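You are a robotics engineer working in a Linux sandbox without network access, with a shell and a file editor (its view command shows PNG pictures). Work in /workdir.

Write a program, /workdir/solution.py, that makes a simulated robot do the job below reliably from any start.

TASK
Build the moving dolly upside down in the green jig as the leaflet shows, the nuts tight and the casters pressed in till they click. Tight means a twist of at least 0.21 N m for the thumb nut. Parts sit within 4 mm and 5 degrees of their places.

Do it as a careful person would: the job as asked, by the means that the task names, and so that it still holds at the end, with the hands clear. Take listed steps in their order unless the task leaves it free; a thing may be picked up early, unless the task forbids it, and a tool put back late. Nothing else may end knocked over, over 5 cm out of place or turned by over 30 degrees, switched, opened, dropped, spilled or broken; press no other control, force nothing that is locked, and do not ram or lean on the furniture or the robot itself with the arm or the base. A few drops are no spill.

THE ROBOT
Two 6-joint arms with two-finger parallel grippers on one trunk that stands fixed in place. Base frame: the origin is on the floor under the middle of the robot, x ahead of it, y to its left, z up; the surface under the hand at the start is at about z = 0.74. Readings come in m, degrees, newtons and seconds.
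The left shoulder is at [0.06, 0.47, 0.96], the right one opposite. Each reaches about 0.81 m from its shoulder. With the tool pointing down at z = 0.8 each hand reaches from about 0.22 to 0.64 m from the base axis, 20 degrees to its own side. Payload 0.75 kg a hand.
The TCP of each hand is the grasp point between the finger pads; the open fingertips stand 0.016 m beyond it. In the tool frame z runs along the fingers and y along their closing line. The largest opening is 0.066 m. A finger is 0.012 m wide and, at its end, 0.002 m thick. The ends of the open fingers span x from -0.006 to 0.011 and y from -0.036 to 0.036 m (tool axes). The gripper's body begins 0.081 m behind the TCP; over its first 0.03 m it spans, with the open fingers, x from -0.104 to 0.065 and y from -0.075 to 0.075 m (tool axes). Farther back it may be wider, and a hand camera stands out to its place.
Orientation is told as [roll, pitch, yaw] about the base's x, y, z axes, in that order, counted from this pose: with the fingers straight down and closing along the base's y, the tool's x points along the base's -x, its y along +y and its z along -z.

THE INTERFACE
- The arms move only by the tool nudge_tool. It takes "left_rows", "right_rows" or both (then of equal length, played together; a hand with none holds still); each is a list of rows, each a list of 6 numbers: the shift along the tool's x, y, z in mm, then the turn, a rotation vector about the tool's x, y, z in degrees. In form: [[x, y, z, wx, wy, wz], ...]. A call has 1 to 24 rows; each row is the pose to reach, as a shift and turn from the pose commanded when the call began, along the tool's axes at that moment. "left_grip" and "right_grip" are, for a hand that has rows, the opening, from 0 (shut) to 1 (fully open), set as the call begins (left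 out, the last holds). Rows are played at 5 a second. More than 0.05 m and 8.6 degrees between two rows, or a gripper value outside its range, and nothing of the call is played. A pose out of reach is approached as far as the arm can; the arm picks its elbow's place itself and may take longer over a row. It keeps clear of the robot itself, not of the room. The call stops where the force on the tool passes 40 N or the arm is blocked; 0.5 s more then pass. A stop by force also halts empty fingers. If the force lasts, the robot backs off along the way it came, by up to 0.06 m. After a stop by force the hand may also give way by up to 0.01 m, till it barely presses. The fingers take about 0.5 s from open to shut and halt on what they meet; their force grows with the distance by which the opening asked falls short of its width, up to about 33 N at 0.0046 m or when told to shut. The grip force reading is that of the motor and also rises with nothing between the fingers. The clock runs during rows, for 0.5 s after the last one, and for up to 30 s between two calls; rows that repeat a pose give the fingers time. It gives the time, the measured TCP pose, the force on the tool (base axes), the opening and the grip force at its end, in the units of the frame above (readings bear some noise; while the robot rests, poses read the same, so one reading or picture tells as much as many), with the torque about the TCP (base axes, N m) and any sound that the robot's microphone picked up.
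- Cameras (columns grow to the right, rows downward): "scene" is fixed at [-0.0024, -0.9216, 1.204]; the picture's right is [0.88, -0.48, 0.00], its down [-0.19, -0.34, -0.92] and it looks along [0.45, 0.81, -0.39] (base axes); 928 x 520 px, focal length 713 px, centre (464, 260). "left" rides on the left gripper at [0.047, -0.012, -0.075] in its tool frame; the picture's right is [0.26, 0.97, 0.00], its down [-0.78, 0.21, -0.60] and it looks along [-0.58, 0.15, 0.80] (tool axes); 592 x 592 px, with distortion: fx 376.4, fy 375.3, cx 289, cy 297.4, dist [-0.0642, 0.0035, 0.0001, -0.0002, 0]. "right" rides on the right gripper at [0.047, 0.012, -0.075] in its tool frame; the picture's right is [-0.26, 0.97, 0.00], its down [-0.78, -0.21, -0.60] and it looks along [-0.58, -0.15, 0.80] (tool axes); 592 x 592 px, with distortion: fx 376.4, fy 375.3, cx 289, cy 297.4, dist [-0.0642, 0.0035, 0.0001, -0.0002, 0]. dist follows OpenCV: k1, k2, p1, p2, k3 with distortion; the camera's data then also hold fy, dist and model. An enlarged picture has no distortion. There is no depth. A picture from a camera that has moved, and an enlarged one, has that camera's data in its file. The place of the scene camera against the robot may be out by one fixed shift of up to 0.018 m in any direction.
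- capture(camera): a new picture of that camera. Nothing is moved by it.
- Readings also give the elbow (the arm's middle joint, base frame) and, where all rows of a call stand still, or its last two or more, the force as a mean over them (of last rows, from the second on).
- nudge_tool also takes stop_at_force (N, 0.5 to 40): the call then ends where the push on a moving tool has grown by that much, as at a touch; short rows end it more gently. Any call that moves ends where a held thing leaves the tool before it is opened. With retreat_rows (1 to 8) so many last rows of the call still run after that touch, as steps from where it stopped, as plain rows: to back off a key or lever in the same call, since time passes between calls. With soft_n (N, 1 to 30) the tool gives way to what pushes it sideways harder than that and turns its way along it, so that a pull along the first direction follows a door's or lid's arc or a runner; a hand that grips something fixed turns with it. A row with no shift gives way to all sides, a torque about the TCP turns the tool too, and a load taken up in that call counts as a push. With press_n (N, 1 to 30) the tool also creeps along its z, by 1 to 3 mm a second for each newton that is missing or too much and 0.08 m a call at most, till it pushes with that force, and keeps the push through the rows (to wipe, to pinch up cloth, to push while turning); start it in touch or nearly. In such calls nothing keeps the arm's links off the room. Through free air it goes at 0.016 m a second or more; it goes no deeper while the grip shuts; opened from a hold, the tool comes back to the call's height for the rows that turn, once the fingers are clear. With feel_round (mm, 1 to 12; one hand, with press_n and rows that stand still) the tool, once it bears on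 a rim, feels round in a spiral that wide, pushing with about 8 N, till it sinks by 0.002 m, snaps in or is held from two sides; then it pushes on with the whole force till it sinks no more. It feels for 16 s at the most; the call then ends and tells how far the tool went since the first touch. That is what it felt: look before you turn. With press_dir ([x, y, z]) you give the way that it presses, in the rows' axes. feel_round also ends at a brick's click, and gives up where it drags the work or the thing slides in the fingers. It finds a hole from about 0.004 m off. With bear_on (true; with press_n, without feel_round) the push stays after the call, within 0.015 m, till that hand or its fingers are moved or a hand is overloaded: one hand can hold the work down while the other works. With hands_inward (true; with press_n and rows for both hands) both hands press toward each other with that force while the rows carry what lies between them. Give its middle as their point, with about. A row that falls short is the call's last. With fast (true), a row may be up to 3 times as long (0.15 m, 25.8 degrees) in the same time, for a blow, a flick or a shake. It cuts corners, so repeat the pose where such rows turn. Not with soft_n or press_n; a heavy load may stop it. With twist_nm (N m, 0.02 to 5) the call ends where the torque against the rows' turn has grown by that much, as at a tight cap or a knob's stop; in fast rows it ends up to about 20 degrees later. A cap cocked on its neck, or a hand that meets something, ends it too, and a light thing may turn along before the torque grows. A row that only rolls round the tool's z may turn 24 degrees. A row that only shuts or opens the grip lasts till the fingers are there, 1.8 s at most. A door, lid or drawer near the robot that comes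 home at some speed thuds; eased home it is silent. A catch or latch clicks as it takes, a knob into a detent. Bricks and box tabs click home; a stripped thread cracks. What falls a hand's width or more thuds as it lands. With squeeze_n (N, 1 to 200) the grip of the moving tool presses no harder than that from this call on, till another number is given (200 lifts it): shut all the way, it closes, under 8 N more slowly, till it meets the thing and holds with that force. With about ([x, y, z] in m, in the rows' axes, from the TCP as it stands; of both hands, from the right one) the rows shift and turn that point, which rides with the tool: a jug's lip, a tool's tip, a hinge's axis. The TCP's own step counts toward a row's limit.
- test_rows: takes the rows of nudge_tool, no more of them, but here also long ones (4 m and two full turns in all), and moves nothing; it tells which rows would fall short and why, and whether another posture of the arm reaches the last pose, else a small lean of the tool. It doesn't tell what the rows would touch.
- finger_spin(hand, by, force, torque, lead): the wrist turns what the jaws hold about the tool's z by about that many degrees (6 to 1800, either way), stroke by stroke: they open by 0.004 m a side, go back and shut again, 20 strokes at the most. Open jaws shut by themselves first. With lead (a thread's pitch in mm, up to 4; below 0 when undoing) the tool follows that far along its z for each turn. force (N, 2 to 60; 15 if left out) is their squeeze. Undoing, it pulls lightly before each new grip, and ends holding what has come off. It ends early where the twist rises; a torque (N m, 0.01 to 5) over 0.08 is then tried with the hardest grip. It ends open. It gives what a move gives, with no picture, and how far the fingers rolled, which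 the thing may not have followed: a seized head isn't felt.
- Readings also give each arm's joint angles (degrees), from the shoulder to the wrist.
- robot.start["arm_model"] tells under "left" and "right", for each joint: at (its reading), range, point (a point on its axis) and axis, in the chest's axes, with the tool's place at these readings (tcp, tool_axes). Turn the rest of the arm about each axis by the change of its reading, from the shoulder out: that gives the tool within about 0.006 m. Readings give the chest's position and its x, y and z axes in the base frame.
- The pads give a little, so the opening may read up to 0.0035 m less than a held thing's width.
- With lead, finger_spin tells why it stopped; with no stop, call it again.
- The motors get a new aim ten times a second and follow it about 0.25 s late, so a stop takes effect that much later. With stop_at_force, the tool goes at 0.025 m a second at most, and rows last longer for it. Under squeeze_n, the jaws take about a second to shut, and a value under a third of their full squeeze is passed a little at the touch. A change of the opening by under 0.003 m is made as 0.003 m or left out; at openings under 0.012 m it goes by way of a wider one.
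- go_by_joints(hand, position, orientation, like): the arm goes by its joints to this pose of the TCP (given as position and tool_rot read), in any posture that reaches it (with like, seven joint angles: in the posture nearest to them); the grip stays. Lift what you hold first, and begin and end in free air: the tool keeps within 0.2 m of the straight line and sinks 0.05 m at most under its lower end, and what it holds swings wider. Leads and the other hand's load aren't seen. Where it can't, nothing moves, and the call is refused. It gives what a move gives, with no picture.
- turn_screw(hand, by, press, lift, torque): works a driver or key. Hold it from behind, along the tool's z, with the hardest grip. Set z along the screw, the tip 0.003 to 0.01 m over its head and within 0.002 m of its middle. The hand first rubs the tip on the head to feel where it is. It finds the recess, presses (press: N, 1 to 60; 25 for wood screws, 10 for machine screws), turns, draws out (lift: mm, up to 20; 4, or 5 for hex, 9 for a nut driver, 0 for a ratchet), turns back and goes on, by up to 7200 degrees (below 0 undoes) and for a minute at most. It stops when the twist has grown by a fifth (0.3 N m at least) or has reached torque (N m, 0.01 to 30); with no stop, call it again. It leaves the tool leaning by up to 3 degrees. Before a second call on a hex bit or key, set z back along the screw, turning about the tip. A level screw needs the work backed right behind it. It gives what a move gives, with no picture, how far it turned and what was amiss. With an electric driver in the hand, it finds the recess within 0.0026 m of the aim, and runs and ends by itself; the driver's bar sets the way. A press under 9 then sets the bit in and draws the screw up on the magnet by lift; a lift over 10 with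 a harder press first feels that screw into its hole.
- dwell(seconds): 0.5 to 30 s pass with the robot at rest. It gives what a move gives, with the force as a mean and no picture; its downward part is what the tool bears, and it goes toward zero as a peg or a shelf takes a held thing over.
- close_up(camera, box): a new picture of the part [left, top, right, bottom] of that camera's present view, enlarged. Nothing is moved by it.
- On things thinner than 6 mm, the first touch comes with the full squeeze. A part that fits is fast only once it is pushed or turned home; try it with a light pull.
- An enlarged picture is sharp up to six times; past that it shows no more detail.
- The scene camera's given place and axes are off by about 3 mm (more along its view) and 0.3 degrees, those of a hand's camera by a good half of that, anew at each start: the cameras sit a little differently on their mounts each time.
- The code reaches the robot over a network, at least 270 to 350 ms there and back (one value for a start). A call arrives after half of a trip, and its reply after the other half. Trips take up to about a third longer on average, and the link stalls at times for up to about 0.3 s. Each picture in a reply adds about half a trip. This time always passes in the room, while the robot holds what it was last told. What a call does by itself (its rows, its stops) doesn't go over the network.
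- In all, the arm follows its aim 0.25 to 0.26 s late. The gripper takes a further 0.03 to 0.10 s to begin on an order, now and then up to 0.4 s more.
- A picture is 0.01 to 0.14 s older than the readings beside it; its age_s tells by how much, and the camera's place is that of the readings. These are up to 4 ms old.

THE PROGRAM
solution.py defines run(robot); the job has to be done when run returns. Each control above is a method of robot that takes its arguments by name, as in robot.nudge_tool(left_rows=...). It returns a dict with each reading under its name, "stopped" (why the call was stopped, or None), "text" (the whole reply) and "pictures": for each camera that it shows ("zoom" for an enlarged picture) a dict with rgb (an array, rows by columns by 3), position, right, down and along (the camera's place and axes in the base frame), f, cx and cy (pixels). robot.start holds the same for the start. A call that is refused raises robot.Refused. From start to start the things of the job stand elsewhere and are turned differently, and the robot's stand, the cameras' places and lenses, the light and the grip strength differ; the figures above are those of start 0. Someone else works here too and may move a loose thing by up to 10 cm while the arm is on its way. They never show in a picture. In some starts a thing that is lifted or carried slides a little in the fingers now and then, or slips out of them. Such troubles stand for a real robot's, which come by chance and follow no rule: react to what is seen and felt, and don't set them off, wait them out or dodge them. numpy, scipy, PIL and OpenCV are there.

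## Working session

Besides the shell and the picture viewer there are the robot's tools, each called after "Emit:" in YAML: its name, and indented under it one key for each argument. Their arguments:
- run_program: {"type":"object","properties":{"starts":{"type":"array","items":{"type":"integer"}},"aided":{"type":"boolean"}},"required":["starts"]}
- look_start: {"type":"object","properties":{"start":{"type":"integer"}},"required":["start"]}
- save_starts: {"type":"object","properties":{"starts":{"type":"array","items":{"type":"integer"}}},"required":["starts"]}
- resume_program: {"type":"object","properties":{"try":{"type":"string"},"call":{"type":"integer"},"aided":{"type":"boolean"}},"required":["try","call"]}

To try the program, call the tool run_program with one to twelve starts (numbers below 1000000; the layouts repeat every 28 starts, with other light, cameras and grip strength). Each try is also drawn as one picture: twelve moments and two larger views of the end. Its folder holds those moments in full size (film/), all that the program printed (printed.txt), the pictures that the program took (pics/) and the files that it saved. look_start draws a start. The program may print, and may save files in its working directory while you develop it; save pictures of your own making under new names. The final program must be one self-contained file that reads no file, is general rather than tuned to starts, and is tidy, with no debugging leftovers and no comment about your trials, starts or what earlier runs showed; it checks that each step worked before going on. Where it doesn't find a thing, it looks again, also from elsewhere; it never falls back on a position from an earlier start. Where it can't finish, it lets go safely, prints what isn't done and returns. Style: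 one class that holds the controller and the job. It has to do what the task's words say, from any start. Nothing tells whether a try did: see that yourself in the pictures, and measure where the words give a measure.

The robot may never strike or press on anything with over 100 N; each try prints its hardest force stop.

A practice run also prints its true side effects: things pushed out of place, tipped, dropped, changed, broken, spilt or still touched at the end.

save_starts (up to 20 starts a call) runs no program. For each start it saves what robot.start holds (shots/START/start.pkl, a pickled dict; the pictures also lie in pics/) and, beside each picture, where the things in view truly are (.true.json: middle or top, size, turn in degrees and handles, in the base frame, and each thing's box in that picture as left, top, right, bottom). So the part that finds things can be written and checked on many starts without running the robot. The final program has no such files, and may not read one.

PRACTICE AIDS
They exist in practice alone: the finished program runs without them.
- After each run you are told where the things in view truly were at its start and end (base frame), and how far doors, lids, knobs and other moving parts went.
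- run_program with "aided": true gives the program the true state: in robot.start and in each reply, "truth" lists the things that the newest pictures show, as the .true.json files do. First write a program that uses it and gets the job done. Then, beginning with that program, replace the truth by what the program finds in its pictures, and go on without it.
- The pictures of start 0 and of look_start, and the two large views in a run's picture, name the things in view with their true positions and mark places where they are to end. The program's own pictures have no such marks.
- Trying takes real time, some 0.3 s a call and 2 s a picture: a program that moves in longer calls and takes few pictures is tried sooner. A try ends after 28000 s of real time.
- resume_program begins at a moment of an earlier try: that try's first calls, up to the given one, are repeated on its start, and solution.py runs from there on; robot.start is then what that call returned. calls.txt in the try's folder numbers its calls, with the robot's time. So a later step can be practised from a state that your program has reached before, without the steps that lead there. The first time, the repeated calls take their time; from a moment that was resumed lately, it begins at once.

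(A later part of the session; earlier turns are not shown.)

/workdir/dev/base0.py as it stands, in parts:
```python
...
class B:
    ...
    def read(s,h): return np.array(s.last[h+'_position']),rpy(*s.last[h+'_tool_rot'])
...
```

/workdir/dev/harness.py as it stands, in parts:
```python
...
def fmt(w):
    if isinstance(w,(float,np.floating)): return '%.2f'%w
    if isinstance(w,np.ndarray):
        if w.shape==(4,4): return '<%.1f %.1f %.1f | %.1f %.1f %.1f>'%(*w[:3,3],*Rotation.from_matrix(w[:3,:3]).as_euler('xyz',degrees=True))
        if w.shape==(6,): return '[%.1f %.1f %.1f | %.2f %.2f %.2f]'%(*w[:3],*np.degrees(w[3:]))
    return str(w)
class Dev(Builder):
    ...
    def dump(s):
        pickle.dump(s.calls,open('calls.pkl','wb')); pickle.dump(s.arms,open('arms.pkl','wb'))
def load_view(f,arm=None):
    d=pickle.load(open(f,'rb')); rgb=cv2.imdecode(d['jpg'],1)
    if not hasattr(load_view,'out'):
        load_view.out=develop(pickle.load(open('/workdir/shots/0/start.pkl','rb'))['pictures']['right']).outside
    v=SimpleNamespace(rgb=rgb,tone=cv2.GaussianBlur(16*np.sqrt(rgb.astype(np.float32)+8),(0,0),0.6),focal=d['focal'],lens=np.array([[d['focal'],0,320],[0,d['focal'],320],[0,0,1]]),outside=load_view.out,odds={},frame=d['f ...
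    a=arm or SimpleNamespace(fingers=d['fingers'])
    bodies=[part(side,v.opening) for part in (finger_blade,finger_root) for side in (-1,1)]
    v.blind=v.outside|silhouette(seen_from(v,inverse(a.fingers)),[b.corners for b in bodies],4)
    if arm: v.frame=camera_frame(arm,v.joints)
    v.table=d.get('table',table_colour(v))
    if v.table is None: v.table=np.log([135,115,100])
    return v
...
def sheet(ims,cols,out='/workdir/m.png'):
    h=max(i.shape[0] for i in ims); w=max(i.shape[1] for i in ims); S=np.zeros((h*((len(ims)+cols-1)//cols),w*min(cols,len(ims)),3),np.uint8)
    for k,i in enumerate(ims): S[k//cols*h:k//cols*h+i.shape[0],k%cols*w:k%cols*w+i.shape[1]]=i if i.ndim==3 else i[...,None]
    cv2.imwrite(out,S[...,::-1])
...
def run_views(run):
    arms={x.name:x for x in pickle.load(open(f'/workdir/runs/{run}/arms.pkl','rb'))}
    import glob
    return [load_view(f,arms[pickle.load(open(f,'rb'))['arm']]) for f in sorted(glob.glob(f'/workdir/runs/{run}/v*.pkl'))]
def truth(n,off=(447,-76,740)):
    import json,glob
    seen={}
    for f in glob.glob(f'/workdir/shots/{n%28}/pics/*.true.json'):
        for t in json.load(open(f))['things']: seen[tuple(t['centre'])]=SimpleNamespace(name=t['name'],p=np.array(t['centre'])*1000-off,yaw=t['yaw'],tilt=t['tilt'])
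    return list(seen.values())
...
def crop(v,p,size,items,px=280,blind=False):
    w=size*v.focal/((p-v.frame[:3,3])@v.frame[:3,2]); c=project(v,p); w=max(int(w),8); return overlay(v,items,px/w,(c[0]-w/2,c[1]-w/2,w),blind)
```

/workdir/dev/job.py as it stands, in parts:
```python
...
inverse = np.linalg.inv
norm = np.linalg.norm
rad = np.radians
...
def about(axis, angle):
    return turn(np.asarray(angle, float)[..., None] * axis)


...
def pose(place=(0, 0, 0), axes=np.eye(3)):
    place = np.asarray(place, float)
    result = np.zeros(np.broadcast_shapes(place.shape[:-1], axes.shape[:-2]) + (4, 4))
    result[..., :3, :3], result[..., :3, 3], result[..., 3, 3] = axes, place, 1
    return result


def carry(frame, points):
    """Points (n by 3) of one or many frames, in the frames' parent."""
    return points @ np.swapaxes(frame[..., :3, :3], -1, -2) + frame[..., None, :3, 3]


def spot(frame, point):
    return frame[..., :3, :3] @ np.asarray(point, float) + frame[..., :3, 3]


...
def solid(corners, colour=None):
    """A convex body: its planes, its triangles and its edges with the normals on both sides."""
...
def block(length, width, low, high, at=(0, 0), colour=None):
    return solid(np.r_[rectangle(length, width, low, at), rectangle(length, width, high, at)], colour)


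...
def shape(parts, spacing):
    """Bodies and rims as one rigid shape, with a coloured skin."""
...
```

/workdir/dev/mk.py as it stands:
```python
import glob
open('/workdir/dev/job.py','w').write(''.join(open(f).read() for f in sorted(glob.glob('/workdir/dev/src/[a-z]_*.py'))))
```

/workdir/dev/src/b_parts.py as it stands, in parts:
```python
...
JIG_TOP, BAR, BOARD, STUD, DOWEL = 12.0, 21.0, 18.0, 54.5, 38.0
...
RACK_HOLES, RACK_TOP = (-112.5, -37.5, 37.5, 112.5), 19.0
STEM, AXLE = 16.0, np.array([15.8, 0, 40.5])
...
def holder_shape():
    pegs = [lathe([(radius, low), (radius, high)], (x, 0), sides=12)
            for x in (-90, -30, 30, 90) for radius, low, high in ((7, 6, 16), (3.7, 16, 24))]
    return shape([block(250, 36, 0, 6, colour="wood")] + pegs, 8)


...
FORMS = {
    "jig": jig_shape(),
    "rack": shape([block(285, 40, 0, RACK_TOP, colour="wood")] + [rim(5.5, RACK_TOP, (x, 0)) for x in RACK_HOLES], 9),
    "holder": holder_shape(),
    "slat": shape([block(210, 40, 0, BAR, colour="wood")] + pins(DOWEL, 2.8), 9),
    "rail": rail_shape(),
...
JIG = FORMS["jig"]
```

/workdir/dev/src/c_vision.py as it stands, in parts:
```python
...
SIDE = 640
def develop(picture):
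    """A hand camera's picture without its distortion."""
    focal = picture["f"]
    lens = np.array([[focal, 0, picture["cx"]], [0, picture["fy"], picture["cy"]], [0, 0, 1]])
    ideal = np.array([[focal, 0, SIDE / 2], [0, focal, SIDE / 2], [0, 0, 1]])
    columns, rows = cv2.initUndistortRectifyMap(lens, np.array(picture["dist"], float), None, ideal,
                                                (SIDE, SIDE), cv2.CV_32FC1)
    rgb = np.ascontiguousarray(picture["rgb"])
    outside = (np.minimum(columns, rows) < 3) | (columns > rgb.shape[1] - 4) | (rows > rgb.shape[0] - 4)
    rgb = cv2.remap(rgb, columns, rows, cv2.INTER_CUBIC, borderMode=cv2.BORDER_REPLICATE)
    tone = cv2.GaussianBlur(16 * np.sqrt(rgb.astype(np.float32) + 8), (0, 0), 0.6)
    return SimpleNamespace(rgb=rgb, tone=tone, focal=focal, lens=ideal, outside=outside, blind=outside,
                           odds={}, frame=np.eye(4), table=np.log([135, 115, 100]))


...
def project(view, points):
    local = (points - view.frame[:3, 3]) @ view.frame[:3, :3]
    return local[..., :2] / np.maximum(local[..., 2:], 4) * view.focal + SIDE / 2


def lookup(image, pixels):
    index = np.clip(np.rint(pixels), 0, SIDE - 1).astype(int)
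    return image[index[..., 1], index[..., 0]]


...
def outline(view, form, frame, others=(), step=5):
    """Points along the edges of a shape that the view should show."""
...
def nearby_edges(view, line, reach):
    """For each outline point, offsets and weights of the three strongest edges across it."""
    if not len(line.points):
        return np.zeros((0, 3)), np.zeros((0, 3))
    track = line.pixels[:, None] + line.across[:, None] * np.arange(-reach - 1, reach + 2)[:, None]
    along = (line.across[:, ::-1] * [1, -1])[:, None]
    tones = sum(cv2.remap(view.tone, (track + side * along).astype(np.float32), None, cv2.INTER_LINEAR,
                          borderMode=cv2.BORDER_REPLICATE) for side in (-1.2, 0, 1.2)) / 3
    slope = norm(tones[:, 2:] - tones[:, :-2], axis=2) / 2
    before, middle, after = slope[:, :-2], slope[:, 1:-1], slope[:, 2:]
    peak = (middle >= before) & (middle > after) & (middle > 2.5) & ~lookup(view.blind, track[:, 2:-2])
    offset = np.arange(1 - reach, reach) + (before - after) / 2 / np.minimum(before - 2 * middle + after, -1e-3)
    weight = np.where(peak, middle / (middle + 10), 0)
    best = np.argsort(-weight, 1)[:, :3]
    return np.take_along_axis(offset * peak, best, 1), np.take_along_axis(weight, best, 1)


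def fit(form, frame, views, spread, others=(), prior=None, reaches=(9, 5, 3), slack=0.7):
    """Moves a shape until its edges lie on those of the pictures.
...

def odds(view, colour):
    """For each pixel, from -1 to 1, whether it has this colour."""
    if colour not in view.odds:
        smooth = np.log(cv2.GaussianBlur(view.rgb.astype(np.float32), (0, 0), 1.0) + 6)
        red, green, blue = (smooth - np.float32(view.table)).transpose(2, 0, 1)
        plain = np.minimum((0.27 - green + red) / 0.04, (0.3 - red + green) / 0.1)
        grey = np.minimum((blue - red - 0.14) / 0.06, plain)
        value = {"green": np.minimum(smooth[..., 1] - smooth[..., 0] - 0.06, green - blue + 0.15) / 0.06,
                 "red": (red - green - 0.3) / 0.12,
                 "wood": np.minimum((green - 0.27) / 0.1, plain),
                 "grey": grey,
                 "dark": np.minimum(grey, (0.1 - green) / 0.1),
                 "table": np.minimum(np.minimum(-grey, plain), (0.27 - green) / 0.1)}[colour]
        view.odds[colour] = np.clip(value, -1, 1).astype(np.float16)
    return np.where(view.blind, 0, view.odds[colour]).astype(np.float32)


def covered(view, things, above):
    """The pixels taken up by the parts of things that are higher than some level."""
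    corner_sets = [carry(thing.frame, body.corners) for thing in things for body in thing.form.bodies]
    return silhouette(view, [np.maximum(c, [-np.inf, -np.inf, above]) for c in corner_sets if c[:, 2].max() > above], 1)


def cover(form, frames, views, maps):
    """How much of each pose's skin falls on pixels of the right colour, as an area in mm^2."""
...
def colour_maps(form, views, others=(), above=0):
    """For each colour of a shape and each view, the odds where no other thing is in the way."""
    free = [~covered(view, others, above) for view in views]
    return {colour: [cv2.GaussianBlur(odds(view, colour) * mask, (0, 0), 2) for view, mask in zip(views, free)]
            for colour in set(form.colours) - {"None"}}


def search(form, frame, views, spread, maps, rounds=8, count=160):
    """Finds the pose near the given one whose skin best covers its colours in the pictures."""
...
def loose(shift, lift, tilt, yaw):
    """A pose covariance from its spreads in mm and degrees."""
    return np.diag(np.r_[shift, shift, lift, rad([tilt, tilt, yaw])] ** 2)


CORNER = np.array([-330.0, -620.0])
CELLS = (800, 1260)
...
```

View /workdir/m.png

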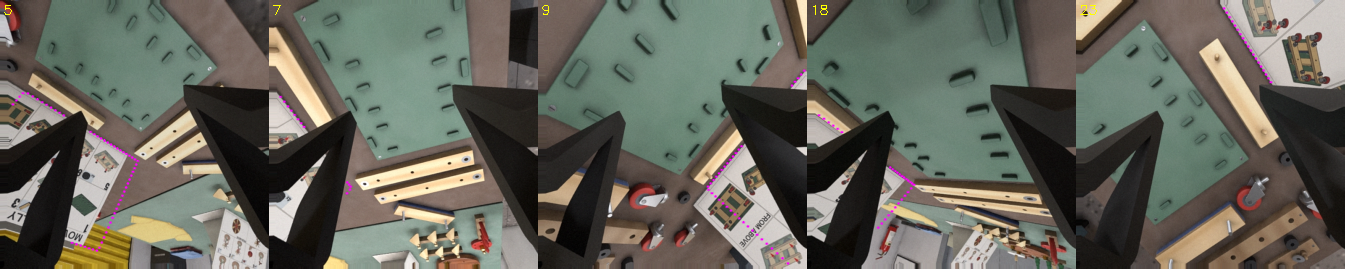

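```bash
cd /workdir; python3 - <<'E'
p='dev/src/b_parts.py'; s=open(p).read()
s=s.replace('''    "rack": shape(''','''    "leaflet": shape([solid([[x, y, z] for y in (-208, 208) for x, z in ((0, 0), (142, 268), (215, 0))], "paper")], 24),
    "rack": shape(''')
open(p,'w').write(s)
p='dev/src/c_vision.py'; s=open(p).read()
s=s.replace('''    tone = cv2.GaussianBlur(16 * np.sqrt(rgb.astype(np.float32) + 8), (0, 0), 0.6)
    return SimpleNamespace(rgb=rgb, tone=tone, focal=focal, lens=ideal, outside=outside, blind=outside,
                           odds={}, frame=np.eye(4), table=np.log([135, 115, 100]))
''','''    tone = np.uint8(cv2.GaussianBlur(15.7 * np.sqrt(rgb.astype(np.float32) + 8), (0, 0), 0.6))
    return SimpleNamespace(rgb=rgb, tone=tone, focal=focal, outside=outside, blind=outside, odds={})
''')
s=s.replace('''                          borderMode=cv2.BORDER_REPLICATE) for side in (-1.2, 0, 1.2)) / 3''','''                          borderMode=cv2.BORDER_REPLICATE) / 3 for side in (-1.2, 0, 1.2))''')
a=s.index('def odds('); b=s.index('def covered(')
s=s[:a]+'''def odds(view, colour):
    """For each pixel, from -1 to 1, whether it has this colour."""
    if colour not in view.odds:
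        smooth = np.log(cv2.GaussianBlur(view.rgb.astype(np.float32), (0, 0), 1.0) + 6)
        red, green, blue = cv2.split(smooth - np.float32(view.table))
        plain = np.minimum((0.27 - green + red) / 0.04, (0.3 - red + green) / 0.1)
        grey = np.minimum((blue - red - 0.14) / 0.06, plain)
        table = np.minimum(np.minimum(-grey, plain), (0.27 - green) / 0.1)
        value = {"green": lambda: np.minimum(smooth[..., 1] - smooth[..., 0] - 0.06, green - blue + 0.15) / 0.06,
                 "red": lambda: (red - green - 0.3) / 0.12,
                 "wood": lambda: np.minimum((green - 0.27) / 0.1, plain),
                 "tan": lambda: np.minimum(np.minimum((red - blue - 0.13) / 0.06, (green - 0.05) / 0.1), plain),
                 "grey": lambda: grey,
                 "dark": lambda: np.minimum(grey, (0.1 - green) / 0.1),
                 "paper": lambda: np.clip(np.minimum(grey, (green - 0.27) / 0.1), 0, 1) - np.clip(table, 0, 1),
                 "table": lambda: table}[colour]()
        view.odds[colour] = np.int8(100 * np.clip(value, -1, 1))
    return np.where(view.blind, 0, view.odds[colour]) * np.float32(0.01)


'''+s[b:]
a=s.index('CORNER = ')
s=s[:a]+'''def shown(view, form, frame):
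    """The area, in pixels, that a shape takes up in the clear part of a view."""
    points = carry(frame, form.points)
    sight, pixels = view.frame[:3, 3] - points, project(view, points)
    facing = np.maximum((sight * (form.normals @ frame[:3, :3].T)).sum(1), 0) / norm(sight, axis=1) ** 3
    clear = (np.abs(pixels - SIDE / 2) < SIDE / 2).all(1) & ~lookup(view.blind, pixels) & (sight @ view.frame[:3, 2] < 0)
    return (facing * clear).sum() * (form.spacing * view.focal) ** 2


def best_views(views, form, frame, count):
    areas = np.array([shown(view, form, frame) for view in views])
    return [views[k] for k in np.argsort(-areas)[:count] if areas[k] > max(0.12 * areas.max(), 100)]


def likeness(form, frame, views, maps):
    """From -1 to 1, how well the colours at a pose agree with the shape."""
    full = {colour: [np.abs(image) for image in images] for colour, images in maps.items()}
    return cover(form, frame[None], views, maps)[0] / (cover(form, frame[None], views, full)[0] + 10)


def match(form, guesses, views, spread, others):
    """The best fit of a shape from groups of guessed poses; its score joins edges and colours."""
    views = best_views(views, form, guesses[0][0], 4)
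    if not views:
        return SimpleNamespace(score=0.0)
    near = [other for other in others if touching(other, guesses[0][0][:3, 3], form.size + 60)]
    maps = colour_maps(form, views, near, max(carry(guesses[0][0], form.corners)[:, 2].max() - 3, 0))
    fits = []
    for group in guesses:
        guess = group[cover(form, group, views, maps).argmax()]
        frame = search(form, guess, views, spread, maps, rounds=6, count=96)
        found = fit(form, frame, views, spread, near, prior=guess, reaches=(7, 5, 3, 3))
        found.colour = likeness(form, found.frame, views, maps)
        found.score, found.views = found.quality * np.clip(found.colour + 0.3, 0, 1), len(views)
        fits.append(found)
    return max(fits, key=lambda found: found.score)


def touching(thing, point, gap):
    """Whether a point is within some gap of a thing's bounding box."""
    local = spot(inverse(thing.frame), point)
    return norm(local - np.clip(local, thing.form.corners.min(0), thing.form.corners.max(0))) < gap


CORNER = np.array([-330.0, -620.0])
CELLS = (800, 1260)
PLAN_STEP = 3
PLAN = np.stack(np.meshgrid(*(np.arange(0, n, PLAN_STEP) + c for n, c in zip(CELLS, CORNER)), indexing="ij"), -1)


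def plan(views, colour, height):
    """A colour's odds laid onto a level plane and averaged, steep near views counting most."""
    points = np.dstack([PLAN, np.full(PLAN.shape[:2], height)])
    total, weights = 0.0, 0.02
    for view in views:
        pixels = project(view, points).astype(np.float32)
        value, seen = (cv2.remap(np.float32(image), pixels, None, cv2.INTER_LINEAR) for image in (odds(view, colour), ~view.blind))
        sight = view.frame[:3, 3] - points
        squared = np.einsum("ijk,ijk->ij", sight, sight)
        weight = (sight[..., 2] ** 2 / squared) ** 2 * 300 ** 2 / np.maximum(squared, 200 ** 2)
        total, weights = total + weight * value, weights + weight * seen
    return np.float32(total / weights)


def footprints(image, length, width, area):
    """The places (score, x, y, yaw) where a bar, or a disc if there is no length, best stands out in a plan."""
    reach = int((length or width) / 2 / PLAN_STEP) + 6
    x, y = PLAN_STEP * np.mgrid[-reach:reach + 1, -reach:reach + 1]
    yaws = rad(np.arange(0, 180, 4)) if length else np.zeros(1)
    best, heading = np.zeros(image.shape, np.float32), np.zeros(image.shape)
    for yaw in yaws:
        u, v = x * np.cos(yaw) + y * np.sin(yaw), y * np.cos(yaw) - x * np.sin(yaw)
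        out = np.maximum(np.abs(u) - length / 2, np.abs(v) - width / 2) if length else np.hypot(u, v) - width / 2
        inside, around = out < 0, (out > 2) & (out < 11)
        kernel = np.float32(inside / inside.sum() - 0.5 * around / around.sum())
        score = cv2.filter2D(image, -1, kernel, borderType=cv2.BORDER_CONSTANT) * area
        best, heading = np.maximum(best, score), np.where(score > best, yaw, heading)
    places = []
    while len(places) < 12 and best.max() > 0.1:
        cell = np.unravel_index(best.argmax(), best.shape)
        places.append((best[cell], *PLAN[cell], heading[cell]))
        along = (PLAN - PLAN[cell]) @ about(Z, heading[cell])[:2, :2]
        best[np.hypot(np.maximum(np.abs(along[..., 0]) - length / 2, 0), along[..., 1]) < 0.75 * width] = 0
    return places


# For each kind: its colour, the length and width of its footprint, and that footprint's heights.
LOOKS = {"board": ("wood", 320, 50, (BOARD,)), "rail": ("wood", 206, 52, (BAR,)), "slat": ("wood", 210, 40, (BAR,)),
         "rack": ("wood", 285, 40, (RACK_TOP,)), "holder": ("tan", 250, 36, (6,)),
         "caster": ("red", 0, 44, (20, 36)), "nut": ("dark", 0, 29, (12,)), "washer": ("grey", 0, 26, (2, 15))}
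CASTER_RESTS = ((about(X, rad(93.5)), 14), (about(X, rad(-93.5)), 14), (about(Y, rad(52)), 25))


def guesses_for(kind, x, y, yaw, level, height):
    """Groups of poses in which a kind may rest at a place, and their spread."""
    yaws = about(Z, rad(np.arange(0, 360, 12)))
    if kind == "caster":
        return [pose([x, y, level + lift] - yaws @ rest @ AXLE, yaws @ rest) for rest, lift in CASTER_RESTS], loose(4, 3, 8, 8)
    if kind == "nut":
        return [pose([[x, y, level + 7]]), pose([x, y, level + 14], yaws @ about(X, np.pi / 2))], loose(3, 1, 2, 8)
    if kind == "washer":
        return [pose([[x, y, level + height]])], loose(3, 4, 14, 1)
    return [pose([[x, y, level]], about(Z, yaw))], loose(4, 0.7, 0.5, 2)


def sightings(kind, views, area, levels, others, count):
    """The best matches of a kind within an area of the plan, resting on one of the levels."""
    colour, length, width, heights = LOOKS[kind]
    places = [(*place, level, height) for level in levels for height in heights
              for place in footprints(plan(views, colour, level + height), length, width, area)]
    found, tried = [], []
    for score, x, y, yaw, level, height in sorted(places, reverse=True):
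        point = np.array([x, y, level + height])
        if len(tried) == count + 3 or any(norm(point[:2] - other) < 0.6 * width for other in tried):
            continue
        if any(touching(other, point, 2) and not {kind, other.kind} == {"washer", "holder"} and point[2] < top_of(other) for other in others):
            continue
        tried.append(point[:2])
        guesses, spread = guesses_for(kind, x, y, yaw, level, height)
        found.append(match(FORMS[kind], guesses, views, spread, others))
        found[-1].plan = score
    return sorted(found, key=lambda match: -match.score)


def top_of(thing):
    return carry(thing.frame, thing.form.corners)[:, 2].max()


def table_top(views):
    """The bare cells of the plan, and all those within the table's outline."""
    bare = np.uint8(plan(views, "table", 0) > 0.3)
    solid_cells = cv2.morphologyEx(bare, cv2.MORPH_OPEN, np.ones((5, 5), np.uint8))
    outline_points = cv2.convexHull(cv2.findNonZero(solid_cells))
    return bare > 0, cv2.dilate(cv2.fillConvexPoly(0 * bare, outline_points, 1), np.ones((7, 7), np.uint8)) > 0


def find_leaflet(views):
    form = FORMS["leaflet"]
    guesses = pose([[x, y, 0] for x in range(180, 320, 15) for y in range(-160, 161, 20)])
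    views = sorted(views, key=lambda view: -shown(view, form, pose([240, 0, 0])))[:8]
    maps = colour_maps(form, views)
    frame = search(form, guesses[cover(form, guesses, views, maps).argmax()], views, loose(15, 0.1, 0.1, 4), maps)
    return fit(form, frame, views, loose(8, 0.3, 0.3, 2), reaches=(20, 12, 7, 4), slack=1.5)
'''
open(p,'w').write(s)
p='dev/src/b_parts.py'; s=open(p).read()
s=s.replace('block(250, 36, 0, 6, colour="wood")','block(250, 36, 0, 6, colour="tan")')
open(p,'w').write(s)
p='dev/harness.py'; s=open(p).read()
s=s.replace("tone=cv2.GaussianBlur(16*np.sqrt(rgb.astype(np.float32)+8),(0,0),0.6)","tone=np.uint8(cv2.GaussianBlur(15.7*np.sqrt(rgb.astype(np.float32)+8),(0,0),0.6))").replace("off=(447,-76,740)","off=(445,-77,740)")
open(p,'w').write(s)
E
python3 dev/mk.py; cat > dev/det2.py <<'E'
import sys; sys.path.insert(0,'/workdir/dev')
from harness import *
NAMES={'board':'long board','rail':'carpeted rail','slat':'middle slat','nut':'thumb nut'}
MID={'board':[0,0,9],'rail':[0,0,27],'slat':[0,0,19],'caster':[3.5,0,16]}
for run in sys.argv[1:]:
    n=int(run.split('start')[1]); V=run_views(run)
    if n==0: V=V[:15]+V[27:]
    t0=time.process_time(); T=truth(n)
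    things=[SimpleNamespace(kind='jig',form=JIG,frame=np.eye(4))]
    f=find_leaflet(V); things.append(SimpleNamespace(kind='leaflet',form=FORMS['leaflet'],frame=f.frame)); print(run,'leaflet',fmt(f.frame),fmt(f.quality))
    bare,area=table_top(V)
    for kind,count in (('board',2),('rack',1),('rail',2),('slat',1),('holder',1),('caster',4),('nut',4),('washer',4)):
        F=sightings(kind,V,area,(0,),things,count); out=[]
        for k,f in enumerate(F):
            if f.score<=0: continue
            p=spot(f.frame,MID.get(kind,[0,0,0])); d=min([norm(p-t.p) for t in T if t.name==NAMES.get(kind,kind)]+[99])
            out.append('%s%.2f(q%.2f p%.1f v%d)%s'%('| '*(k==count),f.score,f.quality,f.plan,f.views,'%.0f'%d if d<20 else '@%d,%d'%tuple(p[:2])))
            if k<count: things.append(SimpleNamespace(kind=kind,form=FORMS[kind],frame=f.frame))
        print(' ',kind,*out[:count+1])
    print('  cpu %.1f'%(time.process_time()-t0)); pickle.dump([(t.kind,t.frame) for t in things],open(f'runs/{run}/things.pkl','wb'))
E
python3 dev/det2.py 011_start1 011_start11 011_start10
```

```text
011_start1 leaflet <247.0 -15.1 0.4 | 0.1 0.2 -0.8> 0.77
  board 0.78(q0.78 p1.4 v4)1 0.74(q0.74 p1.3 v4)2 | 0.27(q0.39 p0.8 v4)@33,-325
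  rack 0.68(q0.69 p1.3 v4)@4,-321 | 0.14(q0.21 p1.0 v4)@185,-16
  rail 0.65(q0.65 p1.5 v4)1 0.63(q0.63 p1.2 v4)2 | 0.49(q0.49 p1.3 v4)@95,222
  slat 0.63(q0.64 p1.4 v4)0 | 0.53(q0.53 p1.3 v4)@7,-320
  holder 0.17(q0.53 p0.5 v4)@3,-416
  caster 0.54(q0.63 p0.3 v4)1 0.47(q0.61 p0.3 v4)1 0.34(q0.43 p0.3 v4)7 0.26(q0.40 p0.3 v4)@305,-298 | 0.14(q0.33 p0.1 v3)@-114,596
  nut 0.65(q0.65 p1.3 v4)1 0.60(q0.64 p1.4 v4)1 0.52(q0.59 p1.4 v4)1 0.41(q0.63 p1.0 v4)0 | 0.15(q0.22 p0.7 v4)@-239,-248
  washer 0.56(q0.73 p0.9 v4)1 0.20(q0.22 p0.8 v4)@-212,-262 0.05(q0.46 p1.3 v4)@174,-418
  cpu 22.6
011_start11 leaflet <230.4 -61.4 0.2 | -0.2 0.2 0.3> 0.72
  board 0.77(q0.77 p1.4 v4)1 0.68(q0.68 p1.4 v4)2 | 0.25(q0.38 p0.8 v4)@-13,-325
  rack 0.63(q0.72 p1.4 v4)@4,-320 | 0.47(q0.52 p1.0 v4)@167,-45
  rail 0.70(q0.70 p1.4 v4)1 0.60(q0.60 p1.4 v4)1 | 0.52(q0.52 p1.3 v4)@-25,217
  slat 0.62(q0.65 p1.4 v4)1 | 0.55(q0.62 p1.3 v4)@-33,-320
  holder
  caster 0.66(q0.67 p0.3 v4)1 0.58(q0.58 p0.4 v4)@-161,-121 0.40(q0.62 p0.3 v4)1 0.15(q0.39 p0.6 v4)6 | 0.14(q0.19 p0.2 v4)@-270,187
  nut 0.68(q0.68 p1.4 v4)1 0.67(q0.67 p1.3 v4)1 0.65(q0.65 p1.3 v4)1 0.57(q0.59 p1.3 v4)1 | 0.12(q0.18 p0.6 v4)@-206,83
  washer 0.68(q0.75 p0.9 v4)1 0.67(q0.76 p1.0 v4)1 0.64(q0.75 p0.9 v4)1 0.16(q0.54 p1.3 v3)@304,-328 | 0.06(q0.50 p1.3 v4)@205,-314
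  cpu 22.3
011_start10 leaflet <244.9 -31.5 0.2 | 0.6 0.5 -2.1> 0.78
  board 0.76(q0.76 p1.4 v4)1 0.73(q0.73 p1.4 v4)1 | 0.25(q0.39 p0.8 v4)@172,104
  rack 0.73(q0.73 p1.3 v4)@4,-321 | 0.47(q0.59 p1.1 v4)@167,99
  rail 0.68(q0.68 p1.4 v4)1 0.63(q0.63 p1.4 v4)1 | 0.42(q0.42 p1.3 v4)@5,299
  slat 0.55(q0.55 p1.3 v4)@7,-321 | 0.54(q0.67 p1.5 v4)1
  holder
  caster 0.69(q0.69 p0.4 v4)@103,-385 0.62(q0.64 p0.2 v4)0 0.53(q0.62 p0.3 v4)2 0.31(q0.40 p0.3 v4)8 | 0.19(q0.37 p0.2 v4)@-122,639
  nut 0.65(q0.65 p1.4 v4)1 0.61(q0.63 p1.1 v4)1 0.60(q0.63 p1.4 v4)1 0.50(q0.60 p1.3 v4)1 | 0.02(q0.13 p0.6 v4)@-210,238
  washer 0.78(q0.78 p1.0 v4)1 0.73(q0.76 p0.9 v4)1 0.22(q0.27 p1.3 v3)@285,-320 0.06(q0.47 p1.3 v4)@213,-299
  cpu 22.7
```

```bash
cd /workdir; cat > dev/det3.py <<'E'
import sys; sys.path.insert(0,'/workdir/dev')
from harness import *
ims=[]
for run in ('011_start1','011_start10','011_start11'):
    V=run_views(run); H=pose([4,-416,0])
    vs=best_views(V,FORMS['holder'],H,3)
    ims+=[crop(v,np.array([4,-400,10.]),340,[],400) for v in vs]
    for v in vs:
        c=lambda P:np.log(np.median(lookup(v.rgb,project(v,np.array(P,float))),0)+6)-v.table
        print(run,v.n,np.exp(v.table).round(),'holder',c([[x,-416+y,6] for x in(-56,4,64) for y in(-12,0,12)]),'rack',c([[x,-321+y,19] for x in(-70,4,80) for y in(-12,0,12)]),'washers',*[c([t.p+[9*np.cos(a),9*np.sin(a),1] for a in range(7)]) for t in truth(int(run[9:])) if t.name=='washer'][:3])
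sheet(ims,3)
E
python3 dev/det3.py
```

```text
011_start1 29 [90. 77. 71.] holder [0.41 0.35 0.21] rack [0.52 0.52 0.44] washers [-0.89 -0.79 -0.74] [0.28 0.44 0.57] [0.36 0.52 0.61]
011_start1 35 [109.  95.  88.] holder [0.24 0.15 0.  ] rack [0.43 0.4  0.25] washers [-0.19 -0.08  0.  ] [-0.11  0.01  0.09] [0.05 0.2  0.28]
011_start1 27 [104.  89.  83.] holder [0.43 0.39 0.24] rack [0.53 0.54 0.39] washers [0.3  0.45 0.52] [0.49 0.63 0.73] [0.5  0.65 0.72]
011_start10 29 [113.  96.  85.] holder [0.37 0.33 0.2 ] rack [0.49 0.49 0.41] washers [-0.97 -0.9  -0.86] [0.32 0.47 0.6 ] [0.1  0.19 0.29]
011_start10 35 [119. 101.  90.] holder [0.37 0.3  0.16] rack [0.48 0.47 0.34] washers [0.29 0.43 0.55] [0.18 0.32 0.42] [0.57 0.63 0.74]
011_start10 27 [117.  99.  88.] holder [0.4  0.37 0.23] rack [-0.56 -0.41 -0.35] washers [0.31 0.47 0.59] [0.34 0.49 0.61] [-1.02 -0.96 -0.87]
011_start11 29 [115.  99.  93.] holder [0.4  0.38 0.24] rack [0.56 0.57 0.5 ] washers [-1.11 -1.04 -1.01] [0.37 0.53 0.64] [0.32 0.48 0.59]
011_start11 35 [126. 110. 103.] holder [0.32 0.26 0.1 ] rack [0.48 0.47 0.38] washers [0.26 0.41 0.52] [0.11 0.24 0.35] [0.01 0.15 0.26]
011_start11 27 [112.  97.  91.] holder [0.42 0.38 0.22] rack [0.54 0.53 0.42] washers [0.25 0.41 0.51] [0.18 0.32 0.42] [0.19 0.33 0.44]
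```

View /workdir/m.png

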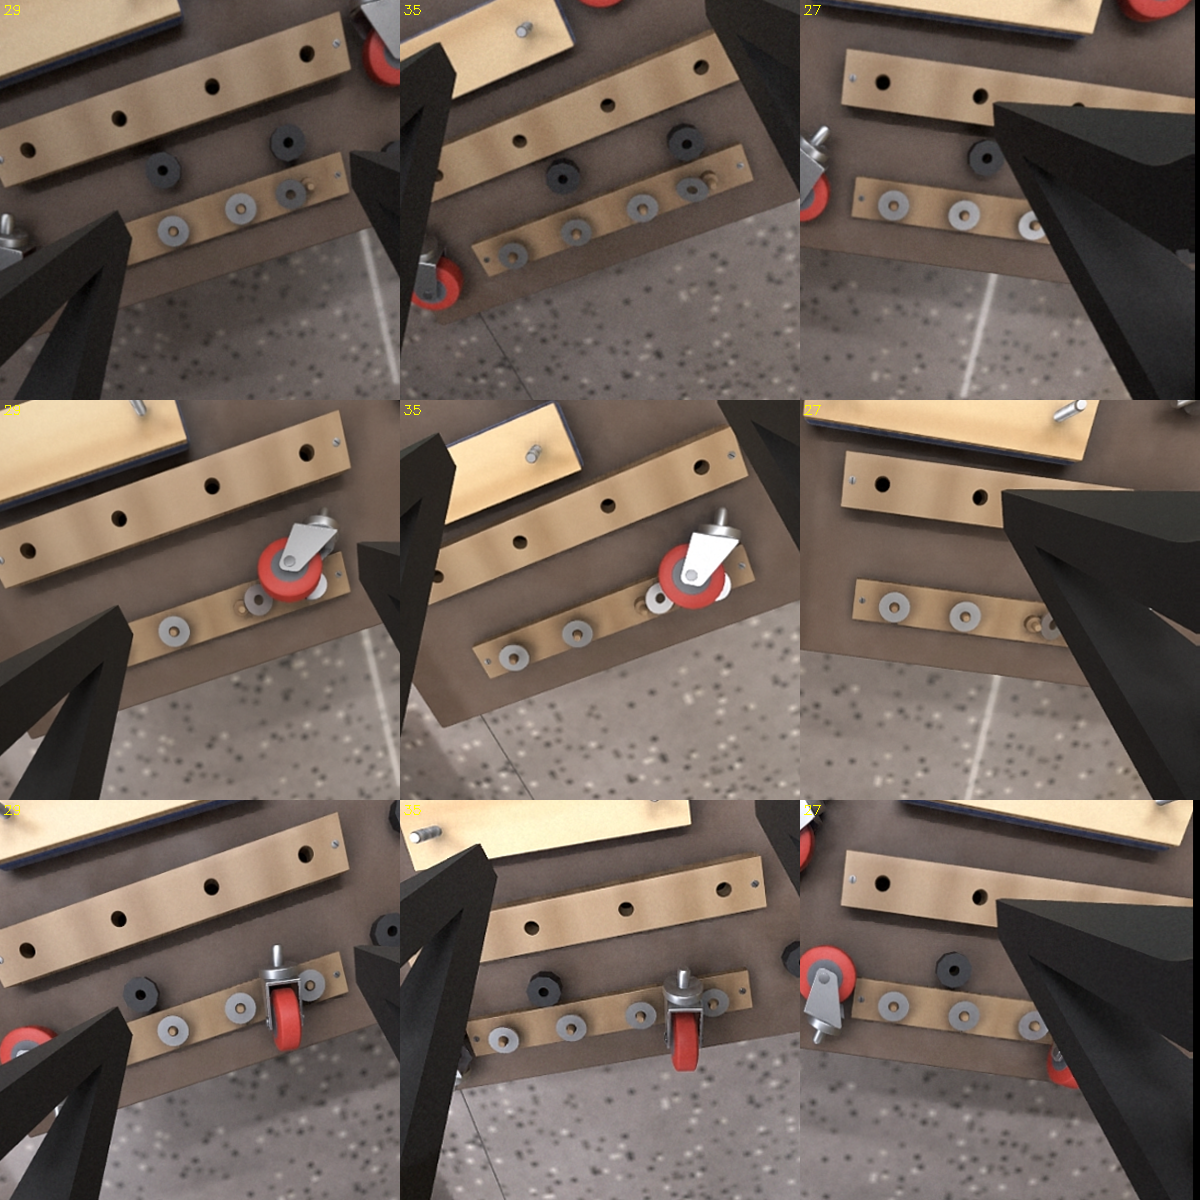

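```bash
cd /workdir; python3 - <<'E'
p='dev/src/c_vision.py'; s=open(p).read()
s=s.replace("grey = np.minimum((blue - red - 0.14) / 0.06, plain)","grey = np.minimum((blue - red - 0.11) / 0.06, plain)")
s=s.replace('''"tan": lambda: np.minimum(np.minimum((red - blue - 0.13) / 0.06, (green - 0.05) / 0.1), plain),''','''"tan": lambda: np.maximum(np.minimum((red - blue - 0.08) / 0.05, (green - 0.03) / 0.08), np.minimum(grey, 0)),''')
a=s.index('def sightings('); b=s.index('def top_of')
s=s[:a]+'''def sightings(kind, views, area, levels, others, count):
    """The best matches of a kind within an area of the plan, resting on one of the levels."""
    colour, length, width, heights = LOOKS[kind]
    places = [(*place, level, height) for level in levels for height in heights
              for place in footprints(plan(views, colour, level + height), length, width, area)]
    rivals = [other for other in others if (kind, other.kind) != ("washer", "holder")]
    found, tried = [], []
    for score, x, y, yaw, level, height in sorted(places, reverse=True):
        taken = any(touching(other, [x, y, level + min(height, 8) + 3], 1) and other.kind != "jig" for other in rivals
                    if kind != "caster" or other.kind == "caster")
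        if taken or any(np.hypot(x - a, y - b) < 0.6 * width for a, b in tried):
            continue
        tried.append((x, y))
        guesses, spread = guesses_for(kind, x, y, yaw, level, height)
        found.append(match(FORMS[kind], guesses, views, spread, others))
        found[-1].plan = score
        if sum(match.score > 0.5 for match in found) == count or len(found) == count + 4:
            break
    return sorted(found, key=lambda match: -match.score)


'''+s[b:]
s=s.replace('''    solid_cells = cv2.morphologyEx(bare, cv2.MORPH_OPEN, np.ones((5, 5), np.uint8))
    outline_points = cv2.convexHull(cv2.findNonZero(solid_cells))
    return bare > 0, cv2.dilate(cv2.fillConvexPoly(0 * bare, outline_points, 1), np.ones((7, 7), np.uint8)) > 0
''','''    return bare > 0, bare>-1
''') if 0 else s
open(p,'w').write(s)
E
python3 dev/mk.py; python3 -m cProfile -s tottime dev/det2.py 011_start1 011_start11 011_start10 | cut -c1-170 | head -48; cat > dev/det4.py <<'E'
import sys; sys.path.insert(0,'/workdir/dev')
from harness import *
ims=[]
for run in sys.argv[1:]:
    V=run_views(run); P=plan(V,'table',0); bare,area=table_top(V)
    im=np.dstack([np.uint8(127+127*P)]*3); im[~area,0]=255
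    ims.append(im[::-1,::-1])
sheet(ims,3)
E
python3 dev/det4.py 011_start1 011_start11 011_start10
```

```text
011_start1 leaflet <247.0 -15.2 0.4 | 0.1 0.2 -0.8> 0.77
  board 0.78(q0.78 p1.4 v4)1 0.74(q0.74 p1.3 v4)2
  rack 0.68(q0.69 p1.3 v4)@4,-321
  rail 0.65(q0.65 p1.5 v4)1 0.63(q0.63 p1.2 v4)2
  slat 0.63(q0.64 p1.4 v4)0
  holder 0.46(q0.52 p0.9 v4)@4,-416 | 0.06(q0.29 p0.2 v4)@-175,-415
  caster 0.62(q0.63 p0.1 v4)1 0.57(q0.63 p0.3 v4)1 0.50(q0.59 p0.3 v4)1 0.42(q0.48 p0.3 v4)5 | 0.28(q0.40 p0.3 v4)@305,-298
  nut 0.65(q0.65 p1.3 v4)1 0.63(q0.63 p1.4 v4)1 0.59(q0.59 p1.4 v4)1 0.49(q0.63 p1.0 v4)0 | 0.12(q0.15 p0.7 v4)@-219,338
  washer 0.77(q0.77 p1.0 v4)1 0.73(q0.74 p1.0 v4)1 0.27(q0.27 p1.1 v4)@289,-319
  cpu 22.3
011_start11 leaflet <230.6 -61.6 0.1 | -0.1 0.2 0.4> 0.72
  board 0.77(q0.77 p1.4 v4)1 0.68(q0.68 p1.4 v4)2
  rack 0.63(q0.72 p1.4 v4)@4,-320
  rail 0.70(q0.70 p1.4 v4)1 0.60(q0.60 p1.4 v4)1
  slat 0.62(q0.65 p1.4 v4)1
  holder 0.21(q0.49 p0.6 v4)@10,-416 | 0.06(q0.32 p0.2 v4)@-151,-417
  caster 0.67(q0.67 p0.3 v4)1 0.58(q0.58 p0.4 v4)@-161,-121 0.45(q0.62 p0.3 v4)1 0.17(q0.21 p0.2 v4)@-271,168 | 0.15(q0.30 p0.6 v4)@56,-461
  nut 0.68(q0.68 p1.4 v4)1 0.66(q0.66 p1.4 v4)1 0.65(q0.65 p1.3 v4)1 0.58(q0.58 p1.3 v4)1
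  washer 0.76(q0.76 p1.0 v4)1 0.75(q0.75 p1.0 v4)1 0.70(q0.75 p1.0 v4)1
  cpu 20.4
011_start10 leaflet <243.8 -31.3 0.3 | 0.3 0.6 -2.5> 0.78
  board 0.76(q0.76 p1.4 v4)1 0.73(q0.73 p1.4 v4)1
  rack 0.73(q0.73 p1.3 v4)@4,-321
  rail 0.68(q0.68 p1.4 v4)1 0.63(q0.63 p1.4 v4)1
  slat 0.54(q0.67 p1.5 v4)1
  holder 0.27(q0.47 p0.7 v4)@5,-416
  caster 0.70(q0.70 p0.4 v4)@103,-385 0.63(q0.64 p0.2 v4)0 0.57(q0.62 p0.3 v4)2 0.30(q0.40 p0.3 v4)10 | 0.10(q0.19 p0.2 v4)@-264,195
  nut 0.64(q0.64 p1.4 v4)1 0.63(q0.63 p1.3 v4)1 0.62(q0.62 p1.1 v4)1 0.59(q0.60 p1.3 v4)1
  washer 0.79(q0.79 p1.0 v4)1 0.77(q0.77 p1.0 v4)1
  cpu 18.2
         4538399 function calls (4523731 primitive calls) in 65.100 seconds

   Ordered by: internal time

   ncalls  tottime  percall  cumtime  percall filename:lineno(function)
    40342    8.774    0.000    8.774    0.000 job.py:279(project)
   205402    7.957    0.000    7.957    0.000 {method 'reduce' of 'numpy.ufunc' objects}
      690    6.057    0.009    6.057    0.009 {filter2D}
     1307    5.804    0.004   10.123    0.008 job.py:414(odds)
     1278    4.000    0.003   18.700    0.015 job.py:440(cover)
     1008    3.128    0.003    3.128    0.003 {GaussianBlur}
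       33    2.736    0.083   18.579    0.563 job.py:532(plan)
     8461    2.642    0.000    2.642    0.000 {remap}
     5928    2.023    0.000    3.050    0.001 job.py:303(hidden)
       30    1.823    0.061    7.994    0.266 job.py:546(footprints)
    14494    1.725    0.000    2.544    0.000 job.py:284(lookup)
      510    1.476    0.003    1.476    0.003 {split}
      142    1.182    0.008   11.399    0.080 job.py:356(fit)
```

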